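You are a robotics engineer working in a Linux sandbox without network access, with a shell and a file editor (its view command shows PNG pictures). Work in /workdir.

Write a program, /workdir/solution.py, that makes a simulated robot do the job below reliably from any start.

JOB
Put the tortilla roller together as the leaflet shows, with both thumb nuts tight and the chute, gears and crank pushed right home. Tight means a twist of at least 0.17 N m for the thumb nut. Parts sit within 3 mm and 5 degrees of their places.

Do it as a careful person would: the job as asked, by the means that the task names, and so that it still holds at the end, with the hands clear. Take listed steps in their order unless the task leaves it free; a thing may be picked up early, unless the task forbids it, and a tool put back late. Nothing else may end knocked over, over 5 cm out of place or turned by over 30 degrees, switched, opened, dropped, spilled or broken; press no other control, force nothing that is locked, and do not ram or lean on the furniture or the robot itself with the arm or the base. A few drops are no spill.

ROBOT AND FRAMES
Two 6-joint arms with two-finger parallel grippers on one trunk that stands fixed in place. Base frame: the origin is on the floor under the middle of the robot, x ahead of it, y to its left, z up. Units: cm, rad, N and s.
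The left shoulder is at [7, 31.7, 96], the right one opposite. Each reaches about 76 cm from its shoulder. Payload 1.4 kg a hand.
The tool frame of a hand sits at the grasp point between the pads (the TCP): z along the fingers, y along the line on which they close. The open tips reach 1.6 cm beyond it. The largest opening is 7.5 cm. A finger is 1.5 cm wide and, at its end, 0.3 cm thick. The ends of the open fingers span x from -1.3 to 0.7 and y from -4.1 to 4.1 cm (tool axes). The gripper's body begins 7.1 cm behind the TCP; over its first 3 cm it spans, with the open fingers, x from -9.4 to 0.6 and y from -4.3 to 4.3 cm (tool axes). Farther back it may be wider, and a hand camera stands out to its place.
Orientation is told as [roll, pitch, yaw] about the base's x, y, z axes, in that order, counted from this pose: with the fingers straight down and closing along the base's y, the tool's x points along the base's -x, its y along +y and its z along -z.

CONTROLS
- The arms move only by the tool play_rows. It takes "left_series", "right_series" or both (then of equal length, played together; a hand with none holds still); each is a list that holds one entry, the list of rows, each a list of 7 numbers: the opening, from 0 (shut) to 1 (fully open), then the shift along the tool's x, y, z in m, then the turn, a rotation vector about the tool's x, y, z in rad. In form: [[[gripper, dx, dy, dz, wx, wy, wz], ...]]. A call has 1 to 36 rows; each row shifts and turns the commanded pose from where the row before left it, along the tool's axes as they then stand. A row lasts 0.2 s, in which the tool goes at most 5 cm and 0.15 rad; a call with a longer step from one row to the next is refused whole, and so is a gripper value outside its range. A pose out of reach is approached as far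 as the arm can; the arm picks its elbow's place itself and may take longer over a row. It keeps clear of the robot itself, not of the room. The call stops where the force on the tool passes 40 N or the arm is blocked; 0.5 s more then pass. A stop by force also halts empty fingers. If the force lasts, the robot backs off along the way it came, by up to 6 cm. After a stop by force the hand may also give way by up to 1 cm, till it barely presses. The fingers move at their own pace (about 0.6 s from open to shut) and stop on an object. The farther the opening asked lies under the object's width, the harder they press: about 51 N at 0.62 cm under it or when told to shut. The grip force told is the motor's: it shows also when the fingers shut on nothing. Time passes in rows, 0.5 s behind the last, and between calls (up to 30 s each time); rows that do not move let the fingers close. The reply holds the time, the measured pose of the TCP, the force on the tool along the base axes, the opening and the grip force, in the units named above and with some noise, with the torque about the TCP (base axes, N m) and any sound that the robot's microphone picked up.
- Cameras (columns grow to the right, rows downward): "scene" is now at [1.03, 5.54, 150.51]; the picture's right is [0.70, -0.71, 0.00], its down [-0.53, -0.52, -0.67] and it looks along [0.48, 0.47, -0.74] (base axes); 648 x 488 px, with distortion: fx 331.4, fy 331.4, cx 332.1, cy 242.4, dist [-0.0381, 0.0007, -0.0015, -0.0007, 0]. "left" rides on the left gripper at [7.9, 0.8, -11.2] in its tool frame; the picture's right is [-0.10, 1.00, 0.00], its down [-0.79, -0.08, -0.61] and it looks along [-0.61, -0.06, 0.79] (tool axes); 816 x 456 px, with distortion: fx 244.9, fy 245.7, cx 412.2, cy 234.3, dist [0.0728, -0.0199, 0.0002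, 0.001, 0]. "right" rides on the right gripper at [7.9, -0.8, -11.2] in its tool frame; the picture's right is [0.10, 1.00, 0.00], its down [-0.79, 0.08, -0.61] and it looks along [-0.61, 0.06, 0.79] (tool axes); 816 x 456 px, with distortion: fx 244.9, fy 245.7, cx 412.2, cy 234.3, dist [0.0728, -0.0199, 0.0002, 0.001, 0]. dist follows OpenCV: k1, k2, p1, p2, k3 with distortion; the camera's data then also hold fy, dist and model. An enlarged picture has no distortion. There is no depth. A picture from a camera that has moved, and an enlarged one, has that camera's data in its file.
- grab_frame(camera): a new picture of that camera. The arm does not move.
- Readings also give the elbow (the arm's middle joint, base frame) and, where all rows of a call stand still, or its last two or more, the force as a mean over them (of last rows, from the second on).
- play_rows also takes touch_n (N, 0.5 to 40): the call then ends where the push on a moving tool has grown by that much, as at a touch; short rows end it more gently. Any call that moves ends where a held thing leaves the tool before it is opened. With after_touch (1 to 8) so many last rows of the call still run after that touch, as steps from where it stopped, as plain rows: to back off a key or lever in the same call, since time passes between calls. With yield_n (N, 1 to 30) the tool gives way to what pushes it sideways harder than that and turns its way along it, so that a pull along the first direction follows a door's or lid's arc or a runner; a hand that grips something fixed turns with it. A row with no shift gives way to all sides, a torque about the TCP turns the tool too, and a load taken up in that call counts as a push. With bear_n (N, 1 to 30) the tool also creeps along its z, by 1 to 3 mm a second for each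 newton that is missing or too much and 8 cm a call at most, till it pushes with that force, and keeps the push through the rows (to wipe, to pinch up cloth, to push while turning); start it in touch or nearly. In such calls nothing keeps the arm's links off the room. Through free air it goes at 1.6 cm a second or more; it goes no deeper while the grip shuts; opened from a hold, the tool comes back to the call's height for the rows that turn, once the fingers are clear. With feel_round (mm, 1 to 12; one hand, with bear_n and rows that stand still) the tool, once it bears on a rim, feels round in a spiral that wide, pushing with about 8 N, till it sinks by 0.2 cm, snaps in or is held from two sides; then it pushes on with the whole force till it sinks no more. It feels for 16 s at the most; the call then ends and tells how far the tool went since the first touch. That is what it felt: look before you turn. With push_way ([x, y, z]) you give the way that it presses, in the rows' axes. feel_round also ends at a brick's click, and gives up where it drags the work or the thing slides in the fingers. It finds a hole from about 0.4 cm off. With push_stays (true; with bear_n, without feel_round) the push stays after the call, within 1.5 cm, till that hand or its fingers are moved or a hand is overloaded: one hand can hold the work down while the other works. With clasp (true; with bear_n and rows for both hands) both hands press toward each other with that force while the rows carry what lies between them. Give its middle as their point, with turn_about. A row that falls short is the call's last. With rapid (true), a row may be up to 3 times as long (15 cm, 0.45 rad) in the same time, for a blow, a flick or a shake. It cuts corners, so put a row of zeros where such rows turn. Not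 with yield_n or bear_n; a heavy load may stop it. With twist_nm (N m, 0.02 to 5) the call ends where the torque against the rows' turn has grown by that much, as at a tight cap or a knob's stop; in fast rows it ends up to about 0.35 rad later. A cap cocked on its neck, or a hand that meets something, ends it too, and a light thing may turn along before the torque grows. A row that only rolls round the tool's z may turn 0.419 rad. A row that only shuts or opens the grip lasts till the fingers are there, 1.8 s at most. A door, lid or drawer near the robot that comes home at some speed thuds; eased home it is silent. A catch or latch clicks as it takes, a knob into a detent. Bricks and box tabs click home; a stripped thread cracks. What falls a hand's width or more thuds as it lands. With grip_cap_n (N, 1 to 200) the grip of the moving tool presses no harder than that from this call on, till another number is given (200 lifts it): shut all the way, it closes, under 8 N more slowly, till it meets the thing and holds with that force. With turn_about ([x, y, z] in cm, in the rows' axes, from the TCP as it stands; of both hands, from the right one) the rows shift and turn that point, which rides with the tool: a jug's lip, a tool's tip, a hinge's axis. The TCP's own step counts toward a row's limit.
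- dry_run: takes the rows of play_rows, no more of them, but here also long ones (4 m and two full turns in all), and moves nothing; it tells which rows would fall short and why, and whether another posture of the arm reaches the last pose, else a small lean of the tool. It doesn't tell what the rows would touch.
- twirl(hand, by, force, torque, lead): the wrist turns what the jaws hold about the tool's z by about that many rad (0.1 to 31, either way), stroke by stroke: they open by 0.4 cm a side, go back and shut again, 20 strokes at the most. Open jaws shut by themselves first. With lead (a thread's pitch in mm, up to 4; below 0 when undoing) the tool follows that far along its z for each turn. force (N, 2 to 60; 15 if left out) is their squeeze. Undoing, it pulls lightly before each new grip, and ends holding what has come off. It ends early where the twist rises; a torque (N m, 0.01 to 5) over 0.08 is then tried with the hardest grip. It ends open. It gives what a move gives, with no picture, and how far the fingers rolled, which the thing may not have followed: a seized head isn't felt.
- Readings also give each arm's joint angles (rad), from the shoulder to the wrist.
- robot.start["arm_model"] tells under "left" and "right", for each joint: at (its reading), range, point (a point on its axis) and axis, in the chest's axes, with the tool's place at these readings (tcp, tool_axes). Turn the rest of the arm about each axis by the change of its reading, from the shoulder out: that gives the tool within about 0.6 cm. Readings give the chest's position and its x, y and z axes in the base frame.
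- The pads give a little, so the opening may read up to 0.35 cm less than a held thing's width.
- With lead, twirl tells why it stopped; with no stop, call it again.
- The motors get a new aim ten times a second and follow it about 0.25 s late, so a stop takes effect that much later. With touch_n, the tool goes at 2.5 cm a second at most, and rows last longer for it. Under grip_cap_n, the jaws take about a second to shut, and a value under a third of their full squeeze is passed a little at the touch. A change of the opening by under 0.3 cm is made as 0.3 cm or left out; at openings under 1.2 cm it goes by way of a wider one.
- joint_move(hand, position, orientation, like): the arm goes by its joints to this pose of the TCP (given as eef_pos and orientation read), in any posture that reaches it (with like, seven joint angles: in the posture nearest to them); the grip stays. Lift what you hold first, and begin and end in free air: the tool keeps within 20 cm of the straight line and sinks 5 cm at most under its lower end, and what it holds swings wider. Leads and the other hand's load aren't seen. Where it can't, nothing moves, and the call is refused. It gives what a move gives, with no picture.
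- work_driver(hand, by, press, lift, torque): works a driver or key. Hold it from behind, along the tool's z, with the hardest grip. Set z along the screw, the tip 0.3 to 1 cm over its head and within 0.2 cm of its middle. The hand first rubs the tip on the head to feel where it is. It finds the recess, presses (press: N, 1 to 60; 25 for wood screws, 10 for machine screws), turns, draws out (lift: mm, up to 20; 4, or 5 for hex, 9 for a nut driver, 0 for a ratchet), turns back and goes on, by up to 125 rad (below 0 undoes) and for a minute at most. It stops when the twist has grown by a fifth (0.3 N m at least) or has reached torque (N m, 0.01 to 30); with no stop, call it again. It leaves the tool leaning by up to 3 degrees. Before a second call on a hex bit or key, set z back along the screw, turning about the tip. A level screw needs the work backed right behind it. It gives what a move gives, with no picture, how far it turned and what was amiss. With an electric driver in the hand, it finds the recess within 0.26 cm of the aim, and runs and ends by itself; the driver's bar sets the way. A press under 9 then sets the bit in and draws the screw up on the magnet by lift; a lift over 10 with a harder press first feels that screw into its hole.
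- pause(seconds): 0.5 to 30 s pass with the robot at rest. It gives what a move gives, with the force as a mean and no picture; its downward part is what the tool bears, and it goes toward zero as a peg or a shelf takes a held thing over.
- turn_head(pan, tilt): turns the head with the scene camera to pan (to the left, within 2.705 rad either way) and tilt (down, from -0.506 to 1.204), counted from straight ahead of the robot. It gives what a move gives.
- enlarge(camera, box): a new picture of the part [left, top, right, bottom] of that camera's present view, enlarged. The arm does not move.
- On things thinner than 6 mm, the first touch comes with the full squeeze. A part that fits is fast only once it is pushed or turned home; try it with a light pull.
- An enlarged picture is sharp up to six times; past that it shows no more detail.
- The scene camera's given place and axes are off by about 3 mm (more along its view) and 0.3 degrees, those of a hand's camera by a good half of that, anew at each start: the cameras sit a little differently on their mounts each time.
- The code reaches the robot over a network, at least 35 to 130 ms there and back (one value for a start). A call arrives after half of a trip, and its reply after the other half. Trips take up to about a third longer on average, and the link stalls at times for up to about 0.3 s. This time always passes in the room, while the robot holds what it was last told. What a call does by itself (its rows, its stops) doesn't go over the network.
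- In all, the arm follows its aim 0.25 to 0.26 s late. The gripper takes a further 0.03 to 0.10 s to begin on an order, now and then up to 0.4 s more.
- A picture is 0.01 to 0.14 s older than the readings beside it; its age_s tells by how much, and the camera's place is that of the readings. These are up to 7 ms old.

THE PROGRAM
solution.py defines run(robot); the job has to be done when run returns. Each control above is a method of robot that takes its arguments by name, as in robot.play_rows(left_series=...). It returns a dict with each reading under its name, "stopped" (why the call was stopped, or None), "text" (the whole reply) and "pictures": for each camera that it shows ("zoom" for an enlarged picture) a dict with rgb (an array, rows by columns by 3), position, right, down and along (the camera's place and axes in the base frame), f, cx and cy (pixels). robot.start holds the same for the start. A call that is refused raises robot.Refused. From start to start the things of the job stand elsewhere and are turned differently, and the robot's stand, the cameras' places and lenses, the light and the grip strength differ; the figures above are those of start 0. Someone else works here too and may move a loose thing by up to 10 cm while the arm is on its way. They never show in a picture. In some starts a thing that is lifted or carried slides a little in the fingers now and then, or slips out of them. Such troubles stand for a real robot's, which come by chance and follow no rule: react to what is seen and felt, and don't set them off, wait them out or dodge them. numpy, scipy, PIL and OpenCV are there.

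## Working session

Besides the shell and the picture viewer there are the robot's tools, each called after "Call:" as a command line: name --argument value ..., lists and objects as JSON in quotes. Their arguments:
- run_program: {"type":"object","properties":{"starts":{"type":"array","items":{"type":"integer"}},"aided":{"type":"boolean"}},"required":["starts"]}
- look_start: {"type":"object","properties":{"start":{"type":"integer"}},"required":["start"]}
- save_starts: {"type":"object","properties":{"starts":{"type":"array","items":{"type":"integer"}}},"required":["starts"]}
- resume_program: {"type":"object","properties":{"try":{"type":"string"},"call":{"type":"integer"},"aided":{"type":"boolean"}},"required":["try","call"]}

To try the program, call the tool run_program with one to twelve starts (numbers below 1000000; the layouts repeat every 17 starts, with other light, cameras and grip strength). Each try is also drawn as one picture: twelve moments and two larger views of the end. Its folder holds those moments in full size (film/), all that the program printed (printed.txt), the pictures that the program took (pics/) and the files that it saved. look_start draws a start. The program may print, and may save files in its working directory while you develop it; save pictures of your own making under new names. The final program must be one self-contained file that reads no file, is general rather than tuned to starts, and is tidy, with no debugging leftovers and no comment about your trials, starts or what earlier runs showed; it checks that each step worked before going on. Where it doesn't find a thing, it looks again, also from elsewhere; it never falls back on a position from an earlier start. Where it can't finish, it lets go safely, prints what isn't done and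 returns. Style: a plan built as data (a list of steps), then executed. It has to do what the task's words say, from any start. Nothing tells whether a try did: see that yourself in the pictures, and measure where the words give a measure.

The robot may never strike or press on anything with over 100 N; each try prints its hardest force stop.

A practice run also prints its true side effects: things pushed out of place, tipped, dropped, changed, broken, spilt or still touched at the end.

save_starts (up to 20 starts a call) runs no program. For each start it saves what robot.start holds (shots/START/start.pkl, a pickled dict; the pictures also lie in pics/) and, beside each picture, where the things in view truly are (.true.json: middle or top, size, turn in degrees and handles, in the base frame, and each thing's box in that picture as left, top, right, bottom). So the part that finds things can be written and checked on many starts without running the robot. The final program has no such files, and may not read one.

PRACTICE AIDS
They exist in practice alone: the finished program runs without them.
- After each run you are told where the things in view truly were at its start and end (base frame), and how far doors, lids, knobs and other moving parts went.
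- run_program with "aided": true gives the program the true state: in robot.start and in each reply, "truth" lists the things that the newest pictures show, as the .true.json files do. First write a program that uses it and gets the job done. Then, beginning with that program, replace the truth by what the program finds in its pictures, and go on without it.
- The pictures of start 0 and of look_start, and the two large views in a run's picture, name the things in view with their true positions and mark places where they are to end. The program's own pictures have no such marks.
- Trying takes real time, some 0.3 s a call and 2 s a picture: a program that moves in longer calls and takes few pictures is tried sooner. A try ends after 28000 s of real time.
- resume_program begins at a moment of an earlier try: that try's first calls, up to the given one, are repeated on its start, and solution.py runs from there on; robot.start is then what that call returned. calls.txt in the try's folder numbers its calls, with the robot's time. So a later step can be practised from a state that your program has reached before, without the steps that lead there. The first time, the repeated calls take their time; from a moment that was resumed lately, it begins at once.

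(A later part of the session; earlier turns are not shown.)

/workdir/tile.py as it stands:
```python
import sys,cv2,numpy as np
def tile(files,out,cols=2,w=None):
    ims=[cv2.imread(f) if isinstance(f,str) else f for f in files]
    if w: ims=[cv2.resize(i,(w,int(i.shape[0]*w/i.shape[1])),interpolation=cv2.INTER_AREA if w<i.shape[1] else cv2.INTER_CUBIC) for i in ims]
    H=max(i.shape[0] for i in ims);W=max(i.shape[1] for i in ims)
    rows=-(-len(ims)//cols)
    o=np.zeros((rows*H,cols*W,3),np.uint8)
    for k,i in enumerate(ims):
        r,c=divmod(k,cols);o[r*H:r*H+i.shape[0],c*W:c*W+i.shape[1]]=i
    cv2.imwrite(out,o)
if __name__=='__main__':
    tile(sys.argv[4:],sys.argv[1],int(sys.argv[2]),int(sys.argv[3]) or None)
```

View /workdir/runs/063_start81/film.png

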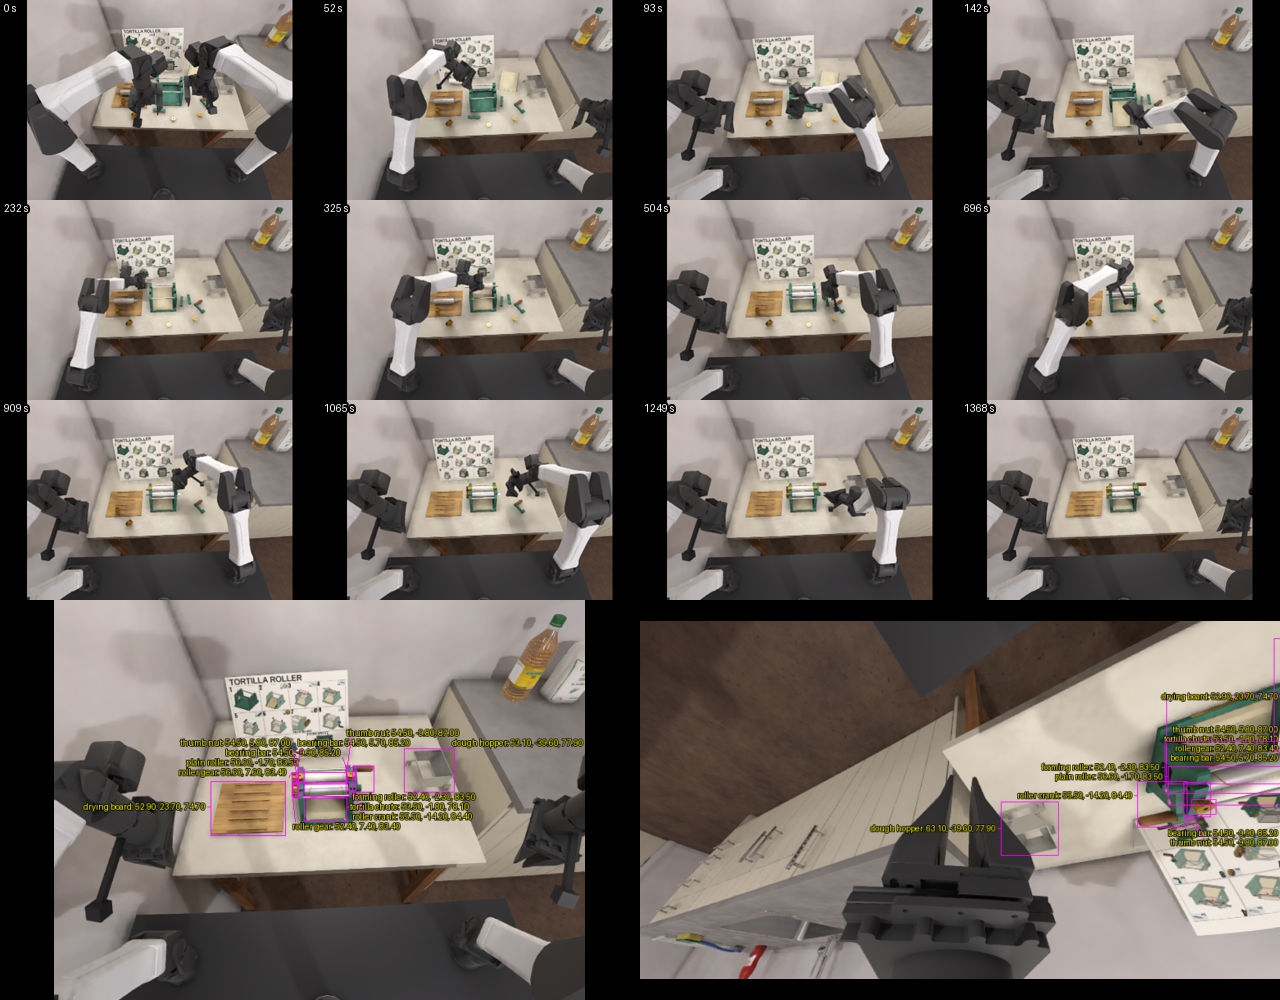

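```bash
cd /workdir; cat src/c_models.py; cat fits.sh
```

```text
# ---------------------------------------------------------------- the machine and its parts
# The machine's axes: origin on the table between the studs, x to the crank's side, y to the back, z up.

TABLE, BOARD_TOP, TABLE_COLOUR = 74.0, 0.8, np.array([199, 183, 157])
BASE_TOP, AXLE_HEIGHT, WALL_TOP, STUD_TOP = 1.2, 9.5, 11.2, 13.4
WALL_X, STUD_X, AXLE_Y, ROD_Y, ROD_Z = 7.7, 7.8, 2.1, 5.42, 10.0
LEFT_END, RIGHT_END = 10.6, 11.0
TOOTH, RIDGE, FINGER_END = 2 * np.pi / 28, 2 * np.pi / 18, 1.55


def mirrored(half):
    half = np.array(half, float)
    return np.vstack([half, half[::-1] * [-1, 1]])


def spins(axis, count):
    return [turn(axis, 2 * np.pi * k / count) for k in range(count)]


def frame_shape():
    wall = mirrored([(7.2, BASE_TOP), (6.41, 10.8), (6.0, WALL_TOP), (AXLE_Y + 0.79, WALL_TOP), (AXLE_Y + 0.645, 10.82),
                     *circle(0.645, 9, (AXLE_Y, 9.51), 0, -np.pi), (AXLE_Y - 0.645, 10.82), (AXLE_Y - 0.79, WALL_TOP)])
    window = np.vstack([circle(1.61, 9, (k * 2.17, 4.58), -k * np.pi / 2, np.pi) for k in (1, -1)])
    bends = [(8.21, 9.22), (-8.21, 9.22), (-8.21, -9.22), (8.21, -9.22)]
    rings = [level(np.vstack([circle(radius, 4, centre, k * np.pi / 2, np.pi / 2) for k, centre in enumerate(bends)]), z)
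             for radius, z in ((0.19, 0.06), (0.27, 0.25), (0.27, 0.93), (0.19, 1.12), (0.02, BASE_TOP))]
    solids = [loft(rings, crease=180), block((-6.9, 6.2, BASE_TOP), (6.9, 6.78, 2.35))]
    for k in (-1, 1):
        solids += [prism(wall, k * WALL_X - 0.8, k * WALL_X + 0.8, [window], at=ALONG_X),
                   lathe([(0.39, -6.9), (0.39, 6.9)], 16, (k * ROD_Y, ROD_Z), at=ALONG_X, paint='any'),
                   lathe([(0.27, WALL_TOP), (0.27, 13.25), (0.17, STUD_TOP)], 16, (k * STUD_X, 0), crease=180, paint='any')]
        solids += [lathe([(0.54, BASE_TOP), (0.38, 1.4)], 16, (k * 6.0, y), crease=180) for y in (-8.4, 8.4)]
    return Shape(*solids, paint='green')


def frame_solids():
    solids = [box((-8.5, -9.5, 0), (8.5, 9.5, BASE_TOP)), box((-6.9, 6.2, 0), (6.9, 6.8, 2.4))]
    for k in (-1, 1):
        x = k * WALL_X
        solids += [box((x - 0.8, -7.19, 0), (x + 0.8, 7.19, 5)), box((x - 0.8, -6.9, 5), (x + 0.8, 6.9, 8.9)),
                   box((x - 0.8, -6.55, 8.9), (x + 0.8, 6.55, WALL_TOP)),
                   rod(0.4, -6.9, 6.9, (k * ROD_Y, ROD_Z), ALONG_X), rod(0.3, WALL_TOP, STUD_TOP, (k * STUD_X, 0))]
    return solids


def grips(point, closing, approach, width, depths, tilts=range(-70, 71, 10), cost=0.0):
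    """Ways to pinch a point: (the tool's pose, the width held, how poor a hold it is)."""
    found = []
    for depth in depths:
        for tilt in tilts:
            z = rotation(np.multiply(closing, tilt * DEG)) @ approach
            for y in (np.array(closing, float), np.negative(closing)):
                pose = rigid(np.array([np.cross(y, z), y, z]).T, point) @ shift(0.35 * depth - 0.06, 0, depth - FINGER_END)
                found.append((pose, width, cost + 0.5 * (max(depths) - depth)))
    return found


def all_round(ways, turns):
    return [(M @ pose, width, cost) for M in turns for pose, width, cost in ways]


class Kind:
    """A kind of part: its looks, its bulk, how it can be held and can lie, which turns leave it the same,
    and by how much the hand opens to let it go."""

    def __init__(self, name, colour, shape, solids, ways, rests, alike=(np.eye(4),), axle=None, release=0.7):
        self.name, self.colour, self.shape, self.solids, self.alike, self.axle = name, colour, shape, solids, np.array(alike), axle
        self.skin, self.release = skin(solids), release
        self.core = np.array([moved(M, share * half * (np.arange(3) == half.argmax())) for M, half, _ in solids for share in (-0.6, 0, 0.6)])
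        self.middle, self.size = (shape.low + shape.high) / 2, (shape.high - shape.low).max()
        self.grips, self.widths, self.costs = (np.array([way[k] for way in ways]) for k in range(3))
        self.rests = [self.grounded(M) for M in rests]

    def grounded(self, M):
        """The pose with this turn in which the part just touches the ground, over the origin."""
        return shift(*-moved(M, self.middle)[:2], -moved(M, self.skin)[:, 2].min()) @ M


FULL_TURN = range(0, 360, 10)
UPRIGHT = np.eye(4)


def chute():
    wall = np.array([(-7.25, 0), (7.25, 0), (7.25, 5.8), (5.25, 5.8), (-7.25, 1.8)])
    slide = np.array([(-7.25, 0), (7.25, 5.0), (7.25, 5.3), (-7.25, 0.3)])
    shape = Shape(prism(wall, 6.4, 6.7, at=ALONG_X), prism(wall, -6.7, -6.4, at=ALONG_X),
                  prism(slide, -6.4, 6.4, at=ALONG_X, paint='pale'), paint='green')
    slope = shift(0, -7.25, 0) @ turn(X, np.arctan2(5, 14.5))
    solids, ways = [box((-6.4, 0.1, 0), (6.4, 15.3, 0.28), slope)], []
    for x in (-6.55, 6.55):
        solids += [box((x - 0.15, 0.55, 0), (x + 0.15, 13.7, 1.6), slope), box((x - 0.15, -7.25, 0), (x + 0.15, 0, 1.8)),
                   box((x - 0.15, -1, 0), (x + 0.15, 7.25, 3.8)), box((x - 0.15, 5.25, 3.8), (x + 0.15, 7.25, 5.8))]
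        for y in (-4, -2.5, -1):
            ways += grips((x, y, 3.55 + 0.33 * y), X, -Z, 0.3, (0.55, 0.3), cost=-0.1 * y)
    return Kind('chute', 'any', shape, solids, ways, [UPRIGHT])


def square_end(end):
    """The chamfered square at the left end of a roller."""
    rings = [level(rectangle(-half, half, -half, half), x) for half, x in ((0.295, -end), (0.425, 0.14 - end), (0.425, -8.6))]
    return [loft(rings, at=ALONG_X), lathe([(0.6, -8.6), (0.6, -6.7)], 24, at=ALONG_X)]


def roller(name, right_end, square_right):
    solids = [lathe([(1.87, -6.7), (2.0, -6.57), (2.0, 6.57), (1.87, 6.7)], 48, at=ALONG_X), *square_end(LEFT_END)]
    if square_right:
        solids += [(moved(turn(Z, np.pi), solid[0]), *solid[1:]) for solid in square_end(right_end)]
    else:
        solids.append(lathe([(0.6, 6.7), (0.6, right_end)], 24, at=ALONG_X))
    bulk = [rod(2.0, -6.7, 6.7, at=ALONG_X), rod(0.55, -LEFT_END, right_end, at=ALONG_X)]
    ways = grips((0, 0, 0), Y, -Z, 4.0, (1.0, 0.6), range(-50, 51, 10))
    ways += [way for x in (-7.9, 7.9) for way in grips((x, 0, 0), Y, -Z, 1.2, (0.9,), range(-40, 41, 10), 10)]
    return Kind(name, 'pale', Shape(*solids), bulk, ways, [UPRIGHT], spins(X, 36), X)


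def bar():
    pegs = [((-0.8, y - 0.6, 0), (0.8, y + 0.6, 1)) for y in (-AXLE_Y, AXLE_Y)]
    shape = Shape(prism(rectangle(-0.9, 0.9, -4, 4), 1, 2, [circle(0.34, 20)]),
                  *[block(*peg, paint='brass') for peg in pegs], paint='green')
    solids = [box((-0.9, -4, 1), (0.9, 4, 2))] + [box(*peg) for peg in pegs]
    ways = grips((0, 0, 1.55), X, -Z, 1.8, (0.5, 0.3), FULL_TURN) + grips((0, 1.5, 1.55), X, -Z, 1.8, (0.5, 0.3, 0.1), FULL_TURN, 0.2)
    ways += grips((0, 3, 1.55), X, -Z, 1.8, (0.5,), FULL_TURN, 2) + grips((0, 0, 1.5), Z, X, 1.0, (0.2,), range(-30, 31, 10), 2)
    return Kind('bar', 'green', shape, solids, ways, [UPRIGHT, turn(Y, np.pi / 2), turn(Y, np.pi)], spins(Z, 2))


def nut():
    knurl = prism(circle(np.tile([1.228, 1.189], 18), 36), 0.48, 1.6, [circle(0.322, 16)], crease=60)
    shape = Shape(knurl, lathe([(0.83, 0), (0.83, 0.48)], paint='brass'))
    ways = grips((0, 0, 1.05), Y, -Z, 2.3, (0.6, 0.4), range(-175, 180, 5))
    return Kind('nut', 'any', shape, [rod(1.15, 0, 1.6)], ways, [UPRIGHT, turn(X, np.pi), turn(X, np.pi / 2)], spins(Z, 18), Z)


def gear():
    angles = (np.arange(28)[:, None] + 0.14 + np.array([-0.37, -0.14, 0.14, 0.37])).ravel() * TOOTH
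    teeth = np.stack([np.cos(angles), np.sin(angles)], 1) * np.tile([1.95, 2.24, 2.24, 1.95], 28)[:, None]
    shape = Shape(prism(teeth, -0.8, 0.8, [rectangle(-0.475, 0.475, -0.475, 0.475)], at=ALONG_X), paint='brass')
    ways = grips((0, 0, 1.3), X, -Z, 1.6, (0.7, 0.45), (0,)) + grips((0, 0, 0), Y, -Z, 4.0, (0.6,), range(0, 91, 10), 0.6)
    ways += grips((0.45, 0, 0), Y, -Z, 4.0, (0.6, 0.3), range(-30, 91, 10), 0.8)
    alike = [M @ flip for M in spins(X, 4) for flip in spins(Z, 2)]
    return Kind('gear', 'gold', shape, [rod(2.0, -0.8, 0.8, at=ALONG_X)], all_round(ways, spins(X, 48)[:12]),
                [UPRIGHT, turn(Y, np.pi / 2)], alike, X)


def crank():
    end = (0, -6.6)
    shape = Shape(prism(circle(1.09), 0, 2.2, [rectangle(-0.455, 0.455, -0.455, 0.455)], at=ALONG_X),
                  block((0.2, -0.69, -5.75), (1.2, 0.69, -0.85)), lathe([(1.07, 0.2), (1.07, 1.2)], 32, end, at=ALONG_X),
                  lathe([(0.9, 1.2), (1.09, 1.8), (1.09, 6.0), (0.78, 6.6)], 32, end, at=ALONG_X, paint='brass'), paint='green')
    solids = [rod(1.1, 0, 2.2, at=ALONG_X), box((0.2, -0.7, -6.6), (1.2, 0.7, 0)), rod(1.1, 0.2, 6.6, end, ALONG_X)]
    ways = grips((0.7, 0, -2.4), X, Y, 1.0, (0.8,), FULL_TURN) + grips((0.7, 0, -3.4), X, Y, 1.0, (0.8,), FULL_TURN, 0.2)
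    ways += grips((2.0, 0, 0), Z, Y, 2.15, (0.6,), FULL_TURN, 1) + grips((2.25, 0, 0), Z, Y, 2.15, (0.6,), FULL_TURN, 1.2)
    ways += grips((3.2, *end), Z, Y, 2.15, (0.7,), FULL_TURN, 3)
    return Kind('crank', 'green', shape, solids, ways, [turn(X, np.pi / 2), turn(X, -np.pi / 2), turn(Y, -np.pi / 2)])


def hopper():
    plate = mirrored([(4.3, 2.5), (4.3, 0), (4.92, 0), (4.92, 1.2), (5.88, 1.2), (5.88, 0), (6.4, 0), (6.4, 3), (3.04, 3), (5.35, 7.8)])
    wall = np.array([(2.48, 2.5), (2.8, 2.5), (5.35, 7.8), (5.03, 7.8)])
    lean = shift(0, 2.64, 2.5) @ turn(X, -np.arctan2(2.55, 5.3))
    shape = Shape(*[solid for M in spins(Z, 2) for solid in (prism(plate, 6.1, 6.4, at=M @ ALONG_X), prism(wall, -6.1, 6.1, at=M @ ALONG_X))])
    half = [box((-6.4, -0.15, 0), (6.4, 0.15, 5.9), lean), box((6.1, -4, 2.5), (6.4, 4, 5.5)), box((6.1, -5, 5.5), (6.4, 5, 7.8)),
            box((6.1, -6.4, 0), (6.4, -4.3, 3)), box((6.1, 4.3, 0), (6.4, 6.4, 3))]
    ways = all_round(grips((0, 0, 4.9), Y, -Z, 0.3, (1.0,), range(-60, 61, 10)), [lean])
    ways += [way for y in (-2, 0, 2) for way in grips((6.25, y, 6.8), X, -Z, 0.3, (1.0,), cost=0.3 + 0.2 * abs(y))]
    return Kind('hopper', 'pale', shape, [solid for M in spins(Z, 2) for solid in placed(half, M)], ways, [UPRIGHT], spins(Z, 2), release=2)


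def board():
    blocks = [((-11.5, -10.2, 0), (11.5, 10.2, BOARD_TOP))]
    blocks += [((-6.5, k * y - 0.25, BOARD_TOP), (6.5, k * y + 0.25, 1.4)) for y in (1.9, 5.27, 9.07) for k in (-1, 1)]
    shape = Shape(*[block(*one) for one in blocks], paint='brass')
    return Kind('board', 'brass', shape, [box(*one) for one in blocks], [], [UPRIGHT], spins(Z, 2))


def leaflet():
    sheet, lean = ((-20.4, 0, 0.1), (20.4, 0.3, 31)), turn(X, -20 * DEG)
    return Kind('leaflet', 'any', Shape(block(*sheet, at=lean)), [box((-21, -0.3, 0), (21, 1, 32), lean), box((-21, 0, 0), (21, 14, 3))], [], [UPRIGHT])


GEAR_BLANK = Shape(lathe([(2.17, -0.8), (2.17, 0.8)], at=ALONG_X))
STUB = Shape(lathe([(0.6, -8.6), (0.6, -8.5)], 24, at=ALONG_X), square_end(LEFT_END)[0])
BOARD, LEAFLET = board(), leaflet()
FRAME, FRAME_SOLIDS = frame_shape(), frame_solids()
CHUTE, BAR, NUT, GEAR, CRANK, HOPPER = chute(), bar(), nut(), gear(), crank(), hopper()
PLAIN, FORMING = ROLLERS = roller('plain roller', 10.0, False), roller('forming roller', RIGHT_END, True)


# ---------------------------------------------------------------- the hand, in the tool's axes

FINGER = np.array([(-6.5, -7.6, 0.45, 2.5), (-5.0, -6.3, 0.39, 2.1), (-1.1, -3.05, 0.11, 0.67), (FINGER_END, -0.5, 0.0, 0.27)])
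FINGER_EDGE = 0.6


def hand_shape(opening, with_body=True):
    """FINGER's rows give, from base to tip: z, the x of the sloping edge, the set-back of the pad and the thickness."""
    fingers = [loft([level(rectangle(x, FINGER_EDGE, *sorted(k * (opening / 2 + back + np.array([0, thick])))), z)
                     for z, x, back, thick in FINGER[0 if with_body else 1:]]) for k in (-1, 1)]
    return Shape(*fingers, *[block((-9.4, -6.5, -9.5), (0.7, 6.5, -6.5))] * with_body)


def hand_balls():
    """Balls that fill the shut hand, with room for the fingers' mounts: x, y, z, radius, and the way each goes as the hand opens."""
    balls = []
    for z in (1.42, 0.95, 0.35, -0.35, -1.1, -2.0, -3.0, -4.2, -5.5, -6.7):
        x, back, thick = (np.interp(z, FINGER[:, 0], FINGER[:, k]) for k in (1, 2, 3))
        x, radius = x - np.interp(z, (-6.7, -4.2, -2), (1.8, 1.3, 0)), thick / 2
        across = np.linspace(x + radius, FINGER_EDGE - radius, int((FINGER_EDGE - x) / (0.45 + 1.2 * radius)) + 1)
        balls += [(u, k * (back + radius), z, radius, k) for u in across for k in (-1, 1)]
    balls += [(x, y, -8.3, 1.6, 0) for x in (-8.2, -5.7, -3.1, -0.6) for y in (-3.2, -1.1, 1.1, 3.2)]
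    balls += [(-8.7, y, -7.9, 1.4, 0) for y in (-3.7, 0, 3.7)]
    balls += [(-4.44, 0, -12, 3.5, 0), (-4.44, 0, -15, 3.5, 0), (-8.2, 0, -10.5, 2.3, 0), (8.5, 0, -12.2, 2.8, 0)]
    return np.array(balls + [(x, 0, -12.6, 1.6, 0) for x in (0, 2, 4, 6)])


HAND = hand_balls()
#!/bin/bash
# fits.sh RUN[_K] cols width idx...
d=$(ls -d /workdir/runs/$(printf %03d $((10#${1%%_*})))_*$( [[ $1 == *_* ]] && echo "start${1##*_}") | head -1); c=$2; w=$3; shift 3; f=""
for i in "$@"; do if [[ $i =~ ^[0-9]+$ ]]; then f="$f $d/fits/$(printf %03d $i).jpg"; else f="$f $d/$i"; fi; done
python /workdir/tile.py /workdir/pics/v.png $c $w $f
```

```bash
cd /workdir; ls runs/063_start81/fits | tail -30 | tr '\n' ' '; ls runs/063_start81/pics | tail -30 | tr '\n' ' '; ls runs/063_start81/film; ./fits.sh 063_81 2 700 574 591 531 533
```

```text
970.jpg 971.jpg 972.jpg 973.jpg 974.jpg 975.jpg 976.jpg 977.jpg 978.jpg 979.jpg 980.jpg 981.jpg 982.jpg 983.jpg 984.jpg 985.jpg 986.jpg 987.jpg 988.jpg 989.jpg 990.jpg 991.jpg 992.jpg 993.jpg 994.jpg 995.jpg 996.jpg 997.jpg 998.jpg 999.jpg 853_zoom.json 853_zoom.png 856_zoom.json 856_zoom.png 857_zoom.json 857_zoom.png 858_zoom.json 858_zoom.png 859_zoom.json 859_zoom.png 860_zoom.json 860_zoom.png 861_zoom.json 861_zoom.png 866_zoom.json 866_zoom.png 873_zoom.json 873_zoom.png 877_zoom.json 877_zoom.png 884_zoom.json 884_zoom.png 888_zoom.json 888_zoom.png 895_zoom.json 895_zoom.png 897_scene.json 897_scene.png 898_zoom.json 898_zoom.png 00_0s.png
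01_52s.png
02_93s.png
03_142s.png
04_232s.png
05_325s.png
06_504s.png
07_696s.png
08_909s.png
09_1065s.png
10_1249s.png
11_1368s.png
```

View /workdir/pics/v.png

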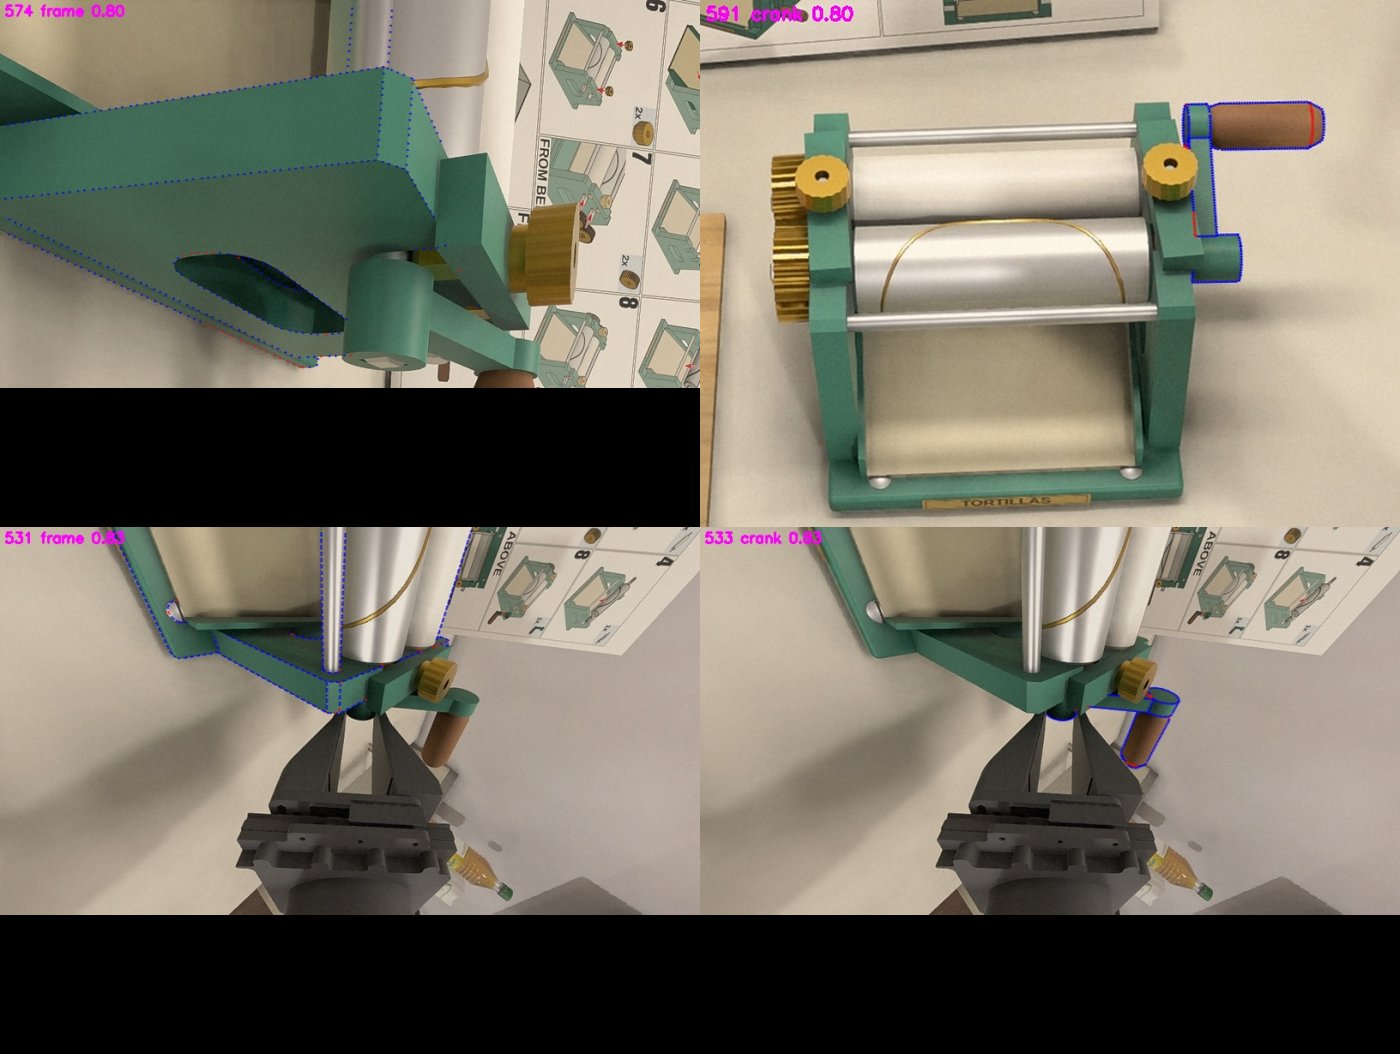

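```bash
cd /workdir; cat > /tmp/pushes.py <<'E'
import sys,re,glob,numpy as np
for d in sorted(sum([glob.glob(f'/workdir/runs/{r}_start*') for r in sys.argv[1:]],[])):
    try: L=open(d+'/log.txt').read().split('\n')
    except: continue
    step=''; last=None; g=None
    for i,l in enumerate(L):
        if l.startswith('=='): step=l[3:28]
        if l.startswith(' gauge'): g=l.split()[-1]
        m=re.match(r"\s+call\d+ (\w+) (\{.*\}) p=(\[.*?\]) f=(\[.*?\]).* g=([\d.]+)",l)
        if m:
            p=np.array(eval(m[3]))
            if 'bear_n' in m[2] and eval(m[2])['bear_n']>1:
                nx=next(x for x in L[i:] if x.startswith(' gauge') or x.startswith('Setb') or x.startswith('=='))
                print(d[-11:],step,m[1],m[2],'before',g,'d',np.round(p-last,2),'f',m[4],'g',m[5],'after',nx.split()[-1])
            last=p
E
python /tmp/pushes.py 063 | grep -v "063_start81 push the crank"
```

```text
063_start81 push the rear gear home ( left {'bear_n': 14} before 0.17 d [ 1.71 -1.49 -0.84] f [0.8, 10.6, 1.1] g 0.9 after 0.10
063_start81 push the front gear home  left {'bear_n': 14} before -0.01 d [ 1.21 -1.38 -0.83] f [-6.1, 13.7, 3.7] g 0.0 after -0.10
063_start82 push the rear gear home ( left {'bear_n': 14} before 0.04 d [-0.08 -1.56 -0.96] f [-6.5, 10.9, -1.5] g 0.1 after -0.01
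063_start82 push the front gear home  left {'bear_n': 14} before -0.01 d [ 0.84 -1.45 -0.59] f [-4.8, 11.9, 3.8] g 0.3 after -0.01
063_start82 push the crank home (call right {'bear_n': 14} before 0.25 d [ 1.31  2.25 -0.44] f [-1.8, -14.5, 1.8] g 0.9 after 0.05
063_start83 push the rear gear home ( left {'bear_n': 14} before 0.07 d [ 0.33 -1.5  -1.27] f [-2.0, 10.9, -0.5] g 0.0 after 0.09
063_start83 push the front gear home  left {'bear_n': 14} before 0.06 d [ 0.85 -1.43 -0.45] f [-8.8, 13.5, 4.4] g 0.0 after 0.03
063_start83 push the crank home (call right {'bear_n': 14} before 0.16 d [ 1.32  2.22 -0.44] f [-2.6, -13.0, 1.0] g 0.6 after -0.02
063_start83 see that the front gear i left {'bear_n': 14} before 0.14 d [ 0.96 -1.42 -0.37] f [-5.6, 12.3, 1.5] g 0.1 after 0.05
063_start84 push the rear gear home ( left {'bear_n': 14} before 0.14 d [ 0.7  -1.32 -1.36] f [2.1, 13.1, -1.8] g 0.1 after 0.05
063_start84 push the front gear home  left {'bear_n': 14} before 0.04 d [ 0.86 -1.32 -0.29] f [-4.7, 12.5, 0.8] g 0.0 after 0.07
063_start84 push the crank home (call right {'bear_n': 14} before 0.22 d [ 1.38  2.21 -0.7 ] f [-0.2, -10.6, 1.0] g 1.2 after 0.05
063_start85 push the rear gear home ( left {'bear_n': 14} before 0.06 d [ 0.71 -0.97 -0.87] f [-10.2, 5.8, 1.8] g 0.9 after 0.05
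063_start85 push the front gear home  left {'bear_n': 14} before 0.20 d [ 1.26 -0.54 -1.03] f [-12.6, 5.8, 4.2] g 0.2 after 0.07
063_start85 push the crank home (call left {'bear_n': 14} before 0.14 d [-0.52  1.02 -0.38] f [9.0, -10.9, 0.8] g 0.0 after 0.01
063_start86 push the rear gear home ( left {'bear_n': 14} before -0.01 d [ 0.98 -1.42 -0.41] f [-5.8, 12.9, 2.3] g 0.2 after -0.02
063_start86 push the front gear home  left {'bear_n': 14} before -0.02 d [ 0.81 -1.45 -0.71] f [-5.8, 12.8, 2.9] g 0.1 after -0.02
063_start87 push the rear gear home ( left {'bear_n': 14} before 0.15 d [ 0.19 -1.89 -1.18] f [-0.9, 10.7, -0.2] g 0.1 after 0.10
063_start87 push the front gear home  left {'bear_n': 14} before 0.10 d [ 0.76 -1.4  -0.29] f [-6.1, 12.0, 2.2] g 0.0 after 0.08
063_start87 push the crank home (call right {'bear_n': 14} before 0.19 d [ 1.43  2.13 -0.78] f [0.7, -9.5, -0.7] g 0.1 after 0.08
063_start87 see that the front gear i left {'bear_n': 14} before 0.24 d [ 0.83 -1.41 -0.43] f [-6.2, 12.5, 3.9] g 0.1 after 0.11
063_start87 see that the crank is sti right {'bear_n': 14} before 0.14 d [ 1.36  2.25 -0.6 ] f [-3.3, -12.6, 1.4] g 1.3 after 0.03
063_start88 push the rear gear home ( left {'bear_n': 14} before -0.02 d [ 1.79 -1.71 -0.39] f [0.4, 10.6, 0.4] g 0.5 after -0.02
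063_start88 push the front gear home  left {'bear_n': 14} before 0.09 d [ 1.38 -1.4  -0.66] f [-1.5, 14.2, 2.9] g 0.0 after 0.02
063_start88 push the crank home (call right {'bear_n': 14} before 0.25 d [ 1.4   2.13 -0.59] f [0.6, -10.3, 0.4] g 2.1 after -0.02
063_start89 push the rear gear home ( left {'bear_n': 14} before -0.00 d [ 0.28 -1.45 -1.22] f [-2.2, 12.0, 0.4] g 0.1 after -0.04
063_start89 push the front gear home  left {'bear_n': 14} before -0.02 d [ 0.92 -1.5  -0.28] f [-6.4, 11.6, 3.2] g 0.1 after 0.04
063_start89 push the crank home (call right {'bear_n': 14} before 0.12 d [ 1.39  2.19 -0.74] f [-1.8, -10.6, 2.1] g 1.8 after 0.05
063_start90 push the rear gear home ( left {'bear_n': 14} before 0.01 d [ 0.9  -1.39 -0.46] f [-5.1, 12.1, 1.5] g 0.1 after -0.04
063_start90 push the front gear home  left {'bear_n': 14} before 0.07 d [ 0.9  -1.39 -0.47] f [-6.6, 12.5, 4.3] g 0.1 after 0.02
063_start90 push the crank home (call right {'bear_n': 14} before 0.15 d [ 1.46  2.31 -0.61] f [1.7, -8.5, 0.3] g 0.3 after 0.06
063_start91 push the rear gear home ( left {'bear_n': 14} before 0.07 d [ 1.48 -1.69 -0.71] f [-2.1, 11.4, 3.2] g 0.9 after -0.05
063_start91 push the front gear home  left {'bear_n': 14} before -0.05 d [ 1.41 -1.49 -0.84] f [-1.4, 11.4, 0.1] g 0.1 after -0.04
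063_start91 push the crank home (call right {'bear_n': 14} before 0.16 d [ 1.45  2.18 -0.53] f [-0.4, -8.2, 2.0] g 1.5 after -0.06
063_start92 push the rear gear home ( left {'bear_n': 14} before 0.01 d [ 1.45 -1.55 -0.67] f [-3.3, 13.2, 1.7] g 0.2 after 0.03
063_start92 push the front gear home  left {'bear_n': 14} before 0.04 d [ 1.31 -1.73 -0.83] f [-7.5, 16.2, 4.6] g 0.0 after -0.02
063_start92 push the crank home (call right {'bear_n': 14} before 0.20 d [ 1.29  2.38 -0.57] f [0.8, -10.2, -0.3] g 1.7 after -0.03
```

```bash
cd /workdir; cat dev/full.py; ls dev
```

```text
"""the whole plan with logs and snapshots"""
from run import *
import json
OPT=json.load(open('/workdir/dev/opt.json'))
_print=print
def P(*a): _print(*a,flush=True)
def snapshot(room,tag):
    link=room.link; robot=link.robot; link.robot=None; room.calls=CALLS[0]
    pics=link.readings.pop('pictures',None)
    for o in (*room.arms,room.head):
        o.lens.slopes,o.lens.paints={}, {}
    View.__getstate__=_viewstate
    pickle.dump(room,open(f"snap_{link.readings['time']:.1f}.pkl",'wb')); link.robot=robot; del View.__getstate__
    P(f"== {tag} (call {CALLS[0]}, t={link.readings['time']:.0f}, real {time.time()-T0:.0f})")
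def _red(self): return (_kind,(self.name,))
def _kind(name): return next(k for k in vars(lib).values() if isinstance(k,Kind) and k.name==name)
Kind.__reduce__=_red
def _viewstate(self):
    d=dict(self.__dict__); d.update(smooth=None,tones=None,rgb=None,slopes={},paints={},blocked_by=[]); return d
def wrap_fn(owner,name,after=None,before=None):
    f=getattr(owner,name)
    def g(*a,**k):
        if before: before(*a,**k)
        r=f(*a,**k)
        if after: after(r,*a,**k)
        return r
    setattr(owner,name,g)
ROOM=[None]
def patch(room):
    for p in room.parts: p.__dict__.setdefault('perched',False); p.__dict__.setdefault('lost',False)
    for k,v in dict(toppled=set(),missed_at=collections.defaultdict(list),poor_holds=[],wanted=collections.Counter(),unseen=np.zeros((0,3))).items(): room.__dict__.setdefault(k,v)
    for a in (*room.arms,room.head): a.__dict__.setdefault('gains',1)
    for a in room.arms: a.__dict__.setdefault('at_rest',False)
def R(M): return rel(ROOM[0],M)
wrap_fn(lib,'attempt',before=lambda room,step,failed: snapshot(room,step.title+(' AFTER SETBACK' if failed else '')))
wrap_fn(lib,'gauge',after=lambda r,room,slot: P(f' gauge {slot.name} {r:.2f}'))
wrap_fn(lib,'read_square',after=lambda r,*a: P(f' square {wrap(r,np.pi/2)/DEG:.1f}'))
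wrap_fn(lib,'end_match',after=lambda r,*a: P(f'   ends {r:.2f}'))
wrap_fn(lib,'look_for',after=lambda r,room,view,kinds,l: cv2.imwrite(f'map{CALLS[0]}.jpg',draw(view.unbounded(),room.sights(),most=500)) if kinds[0] is NUT else 0)
wrap_fn(lib,'balance_colours',after=lambda r,room,c: P(' gains',c.gains))
wrap_fn(lib,'survey',after=lambda r,room: 0)
def _hold(h,pl,arms,near=None):
    if h is None: P(' hold NONE'); return
    T=inverse(pl.room.frame)@pl.part.pose@h.same@h.grip; P(f' hold {pl.kind.name} {h.arm.name} cost={h.cost:.1f} w={h.width:.1f} p={T[:3,3].round(1)} z={T[:3,2].round(2)} y={T[:3,1].round(2)}')
wrap_fn(Planner,'hold',after=_hold)
def _entry(e,pl,c,rest_first=False):
    if e is None: P(' entry NONE'); return
    T=inverse(pl.room.frame)@c.tool_for(e.poses[-1]); P(f' entry final={e.rest is None} cost={e.cost:.1f} p={T[:3,3].round(1)} z={T[:3,2].round(2)} y={T[:3,1].round(2)}')
wrap_fn(Planner,'entry',after=_entry)
wrap_fn(Carry,'measure',after=lambda r,c: P(f'  at {R(c.pose)}',r))
wrap_fn(Carry,'lead',after=lambda r,c,*a: P(f'  led {R(c.pose)} f={c.arm.force}'))
wrap_fn(Carry,'let_go',before=lambda c: P(f'  let go {R(c.pose)}'))
wrap_fn(lib,'pinch',after=lambda r,room,p,h: P(f'  grip {h.arm.opening}'))
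T0=time.time()
_c=Link.call
def capped(self,control,**a):
    if self.readings['time']>OPT.get('cap',1900): raise RuntimeError('time cap')
    return _c(self,control,**a)
Link.call=capped
def run(robot):
    VERB[0]=OPT.get('verb',0)
    if robot.start['time']>0.5:
        k=os.path.basename(os.getcwd()).split('_')[1]
        f=min(sorted(glob.glob(f"/workdir/runs/*_{k}/snap_*.pkl"))[::-1],key=lambda f:abs(float(f.split('_')[-1][:-4])-robot.start['time']))
        room=pickle.load(open(f,'rb')); P('time',robot.start['time'],f)
        room.link.robot=robot; room.link.readings.update(robot.start); CALLS[0]=room.calls; P('resumed from',f)
    else: room=Room(Link(robot))
    ROOM[0]=room
    patch(room)
    if 'clear the way for the chute' in room.done: room.done.add('find what the head could not see')
    if OPT.get('exec'): exec(OPT['exec'])
    if 'until' in OPT: del lib.PLAN[OPT['until']:]
    lib.MOST_SETBACKS=OPT.get('setbacks',4)
    out=sys.stdout; sys.stdout=open('log.txt','w')
    try:
        exec(open('/workdir/dev/'+OPT['test']).read(),dict(globals(),room=room)) if OPT.get('test') else lib.work(room,robot.Refused)
        snapshot(room,'end'); free_the_hands(room)
        photo(room,moved(room.frame,FRAME_BOX*1.5),'end')
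    except Exception: traceback.print_exc(file=sys.stdout)
    P({k:round(v) for k,v in SPENT.items()},'cpu',round(time.process_time()))
    pickle.dump(TIMES,open('times.pkl','wb'))
    sys.stdout.close(); sys.stdout=out
    L=open('log.txt').read().split('\n')
    print(*[l[:200] for l in L if l.startswith(('Setback','Traceback')) or 'rror' in l],*[l for l in L if l.startswith('==')][-1:],f'undone {sum(not is_done(room,s) for s in lib.PLAN)}',sep='\n')
FP.pkl
FP2.pkl
FP3.pkl
_all.py
bundle.py
cache
core0.py
e1.py
e2.py
e3.py
f5.pkl
fits
fr25.pkl
frames.pkl
full.py
grid.py
lib.py
ls.py
m_fing.py
m_fing2.py
m_frame.py
m_parts.py
m_parts2.py
m_parts3.py
mock.py
near.py
off.py
opt.json
plan_view.py
run.py
snap_0.0.pkl
st1.py
st2.py
t.py
t1.py
t10.py
t11.py
t12.py
t13.py
t14.py
t15.py
t16.py
t17.py
t18.py
t19.py
t2.py
t20.py
t21.py
t22.py
t23.py
t24.py
t25.py
t3.py
t30.py
t31.py
t32.py
t33.py
t34.py
t35.py
t36.py
t4.py
t5.py
t6.py
t7.py
t8.py
t9.py
t_bear.py
t_ends.py
t_home.py
t_map.py
t_nut.py
t_wedge.py
x1.py
x10.py
x11.py
x12.py
x13.py
x14.py
x15.py
x16.py
x17.py
x18.py
x19.py
x2.py
x20.py
x21.py
x22.py
x23.py
x24.py
x25.py
x26.py
x3.py
x30.py
x31.py
x32.py
x33.py
x34.py
x4.py
x5.py
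x6.py
x7.py
x8.py
x9.py
x_h0.py
x_hand.py
x_pull.py
x_scale.py
```

```bash
cd /workdir; awk '/== put the crank/{f=1} f' runs/063_start86/log.txt | grep -v "fit#.* other m=\| m=0\.[0-4]" | cut -c1-200 | head -110
```

```text
== put the crank on the forming roller (call 612, t=1034, real 1492)
   call613 right {} p=[47.76, -5.84, 90.59] f=[0.0, -0.4, 0.6] tq=[-0.06, 0.07, -0.08] o=7.5 g=0.0  
   call614 right {} p=[47.76, -5.84, 90.59] f=[-1.1, -0.2, -0.2] tq=[-0.01, 0.03, 0.0] o=7.5 g=0.0  
   fit#485 frame m=0.76 w=0.73 n=449 d=[-0.07  0.29  0.11] [0.7 0.1 0.3] 0.1s
   fit#486 frame m=0.76 w=0.73 n=452 d=[-0.07  0.28  0.11] [0.7 0.1 0.3] 0.0s
 square -35.1
 hold crank right cost=4.7 w=2.1 p=[ 32.8 -19.2   1.9] z=[-0.5   0.02 -0.87] y=[-0.04 -1.   -0.01]
   call617 right {} p=[35.27, -26.63, 79.08] f=[0.2, 0.8, 0.8] tq=[-0.02, 0.0, 0.0] o=5.21 g=0.1  
   call618 right {} p=[35.12, -26.61, 79.03] f=[0.9, 0.2, -1.6] tq=[-0.04, 0.01, 0.01] o=5.21 g=0.1  
   call619 right {} p=[35.11, -26.61, 79.03] f=[0.8, 0.4, -0.8] tq=[-0.01, -0.04, -0.01] o=5.21 g=0.1  
   fit#505 crank m=0.75 w=0.68 n=572 d=[-0.04 -0.19  0.08] [0.3 0.5 0.1] 0.1s
 hold crank right cost=4.7 w=2.1 p=[ 33.  -19.3   2. ] z=[-0.5   0.01 -0.87] y=[-0.04 -1.    0.  ]
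   call621 right {} p=[35.33, -25.6, 77.51] f=[0.4, -0.4, 1.4] tq=[0.0, 0.04, 0.03] o=3.4 g=0.0  
   call622 right {} p=[35.32, -25.6, 77.49] f=[0.5, -0.5, 0.8] tq=[0.01, -0.01, 0.01] o=3.4 g=0.1  
   fit#506 crank m=0.74 w=0.65 n=566 d=[ 0.02  0.02 -0.06] [ 0.  0. -0.] 0.1s
   call624 right {'touch_n': 20} p=[35.21, -24.61, 75.79] f=[-0.7, -0.8, 1.6] tq=[0.01, -0.02, -0.04] o=3.4 g=0.2  
   call625 right {} p=[35.22, -24.58, 75.76] f=[-0.6, -0.1, 1.1] tq=[-0.03, 0.02, 0.03] o=2.04 g=57.9  
  grip 2.04
   call626 right {} p=[35.07, -24.64, 77.24] f=[0.7, -0.1, -1.0] tq=[0.01, 0.01, -0.02] o=2.04 g=57.1  
   call627 right {} p=[35.07, -24.64, 77.24] f=[0.6, -0.1, -1.0] tq=[-0.02, 0.03, -0.01] o=2.04 g=57.8  
   fit#507 crank m=0.74 w=0.63 n=540 d=[-0.01 -0.04 -0.02] [0.  0.1 0.1] 0.1s
 entry final=True cost=1.8 p=[11.4 -2.7  9.9] z=[-0.5   0.71 -0.5 ] y=[-0.   -0.57 -0.82]
   call629 right {} p=[51.5, -7.49, 84.15] f=[-0.1, -1.3, 2.8] tq=[-0.06, 0.12, 0.03] o=0.0 g=44.9 stopped in row 13 (right hand): the held thing left the tool; the comm 
Setback at "put the crank on the forming roller": the right arm was stopped: stopped in row 13 (right hand): the held thing left the tool; the commanded pose is now the measured one.
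== put the crank on the forming roller AFTER SETBACK (call 629, t=1059, real 1522)
  let go [12.82 -2.24  9.48] [144.6  -0.4   0.7]
   call630 right {} p=[51.5, -7.46, 84.17] f=[-0.3, -1.2, 0.5] tq=[-0.01, -0.02, 0.01] o=2.79 g=0.0  
   call631 right {} p=[49.4, -9.18, 85.63] f=[1.9, 0.9, -2.4] tq=[0.01, 0.0, -0.06] o=2.79 g=0.0  
   call632 right {} p=[18.0, -39.48, 102.17] f=[0.1, 0.3, -1.5] tq=[0.0, -0.01, 0.0] o=2.79 g=0.0  
   call639 right {} p=[47.93, -5.9, 90.35] f=[-1.7, -1.9, -0.3] tq=[-0.01, 0.04, 0.0] o=7.5 g=0.1  
   call640 right {} p=[47.93, -5.9, 90.36] f=[-1.6, -1.5, 0.3] tq=[0.0, -0.01, 0.03] o=7.5 g=0.1  
   fit#508 frame m=0.77 w=0.75 n=448 d=[-0.12  0.32  0.08] [0.5 0.1 0.4] 0.1s
   fit#509 frame m=0.77 w=0.75 n=447 d=[-0.12  0.32  0.08] [0.5 0.1 0.4] 0.0s
 square -35.1
 hold NONE
Setback at "put the crank on the forming roller": no hand can take the crank.
== put the crank on the forming roller AFTER SETBACK (call 642, t=1079, real 1578)
   call643 right {} p=[18.16, -39.5, 101.71] f=[0.0, -0.1, -1.2] tq=[-0.01, -0.04, 0.03] o=7.5 g=0.1  
   call650 right {} p=[47.88, -5.86, 90.48] f=[-2.2, -1.3, 0.4] tq=[-0.01, 0.03, -0.02] o=7.5 g=0.2  
   call651 right {} p=[47.92, -5.82, 90.49] f=[-2.1, -0.1, -0.8] tq=[-0.03, 0.01, -0.03] o=7.5 g=0.1  
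   fit#528 frame m=0.77 w=0.75 n=454 d=[-0.06  0.22  0.1 ] [0.5 0.1 0.3] 0.1s
   fit#529 frame m=0.77 w=0.74 n=451 d=[-0.06  0.21  0.1 ] [0.5 0.1 0.3] 0.0s
 square -35.2
 hold NONE
Setback at "put the crank on the forming roller": no hand can take the crank.
== put the crank on the forming roller AFTER SETBACK (call 653, t=1114, real 1624)
   call654 right {} p=[18.21, -39.57, 101.77] f=[0.9, 0.7, 0.8] tq=[-0.02, 0.04, -0.02] o=7.5 g=0.0  
   call661 right {} p=[47.79, -5.67, 90.66] f=[-1.2, -0.7, 1.8] tq=[-0.02, 0.0, 0.01] o=7.5 g=0.1  
   call662 right {} p=[47.78, -5.67, 90.67] f=[-0.2, -0.6, 1.0] tq=[0.0, 0.01, -0.01] o=7.5 g=0.0  
   fit#548 frame m=0.77 w=0.74 n=468 d=[-0.08  0.18  0.08] [0.5 0.2 0.3] 0.1s
   fit#549 frame m=0.77 w=0.75 n=463 d=[-0.08  0.18  0.08] [0.5 0.2 0.3] 0.0s
 square -35.1
 hold NONE
Setback at "put the crank on the forming roller": no hand can take the crank.
== end (call 664, t=1146, real 1671)
   call665 right {} p=[18.28, -39.48, 101.8] f=[0.5, 0.2, -0.7] tq=[-0.04, -0.04, 0.02] o=7.5 g=0.1  
{'turn_head': 1, 'n_turn_head': 1, 'grab_frame': 3, 'n_grab_frame': 2, 'play_rows': 1103, 'n_play_rows': 438, 'enlarge': 268, 'n_enlarge': 226} cpu 203
```

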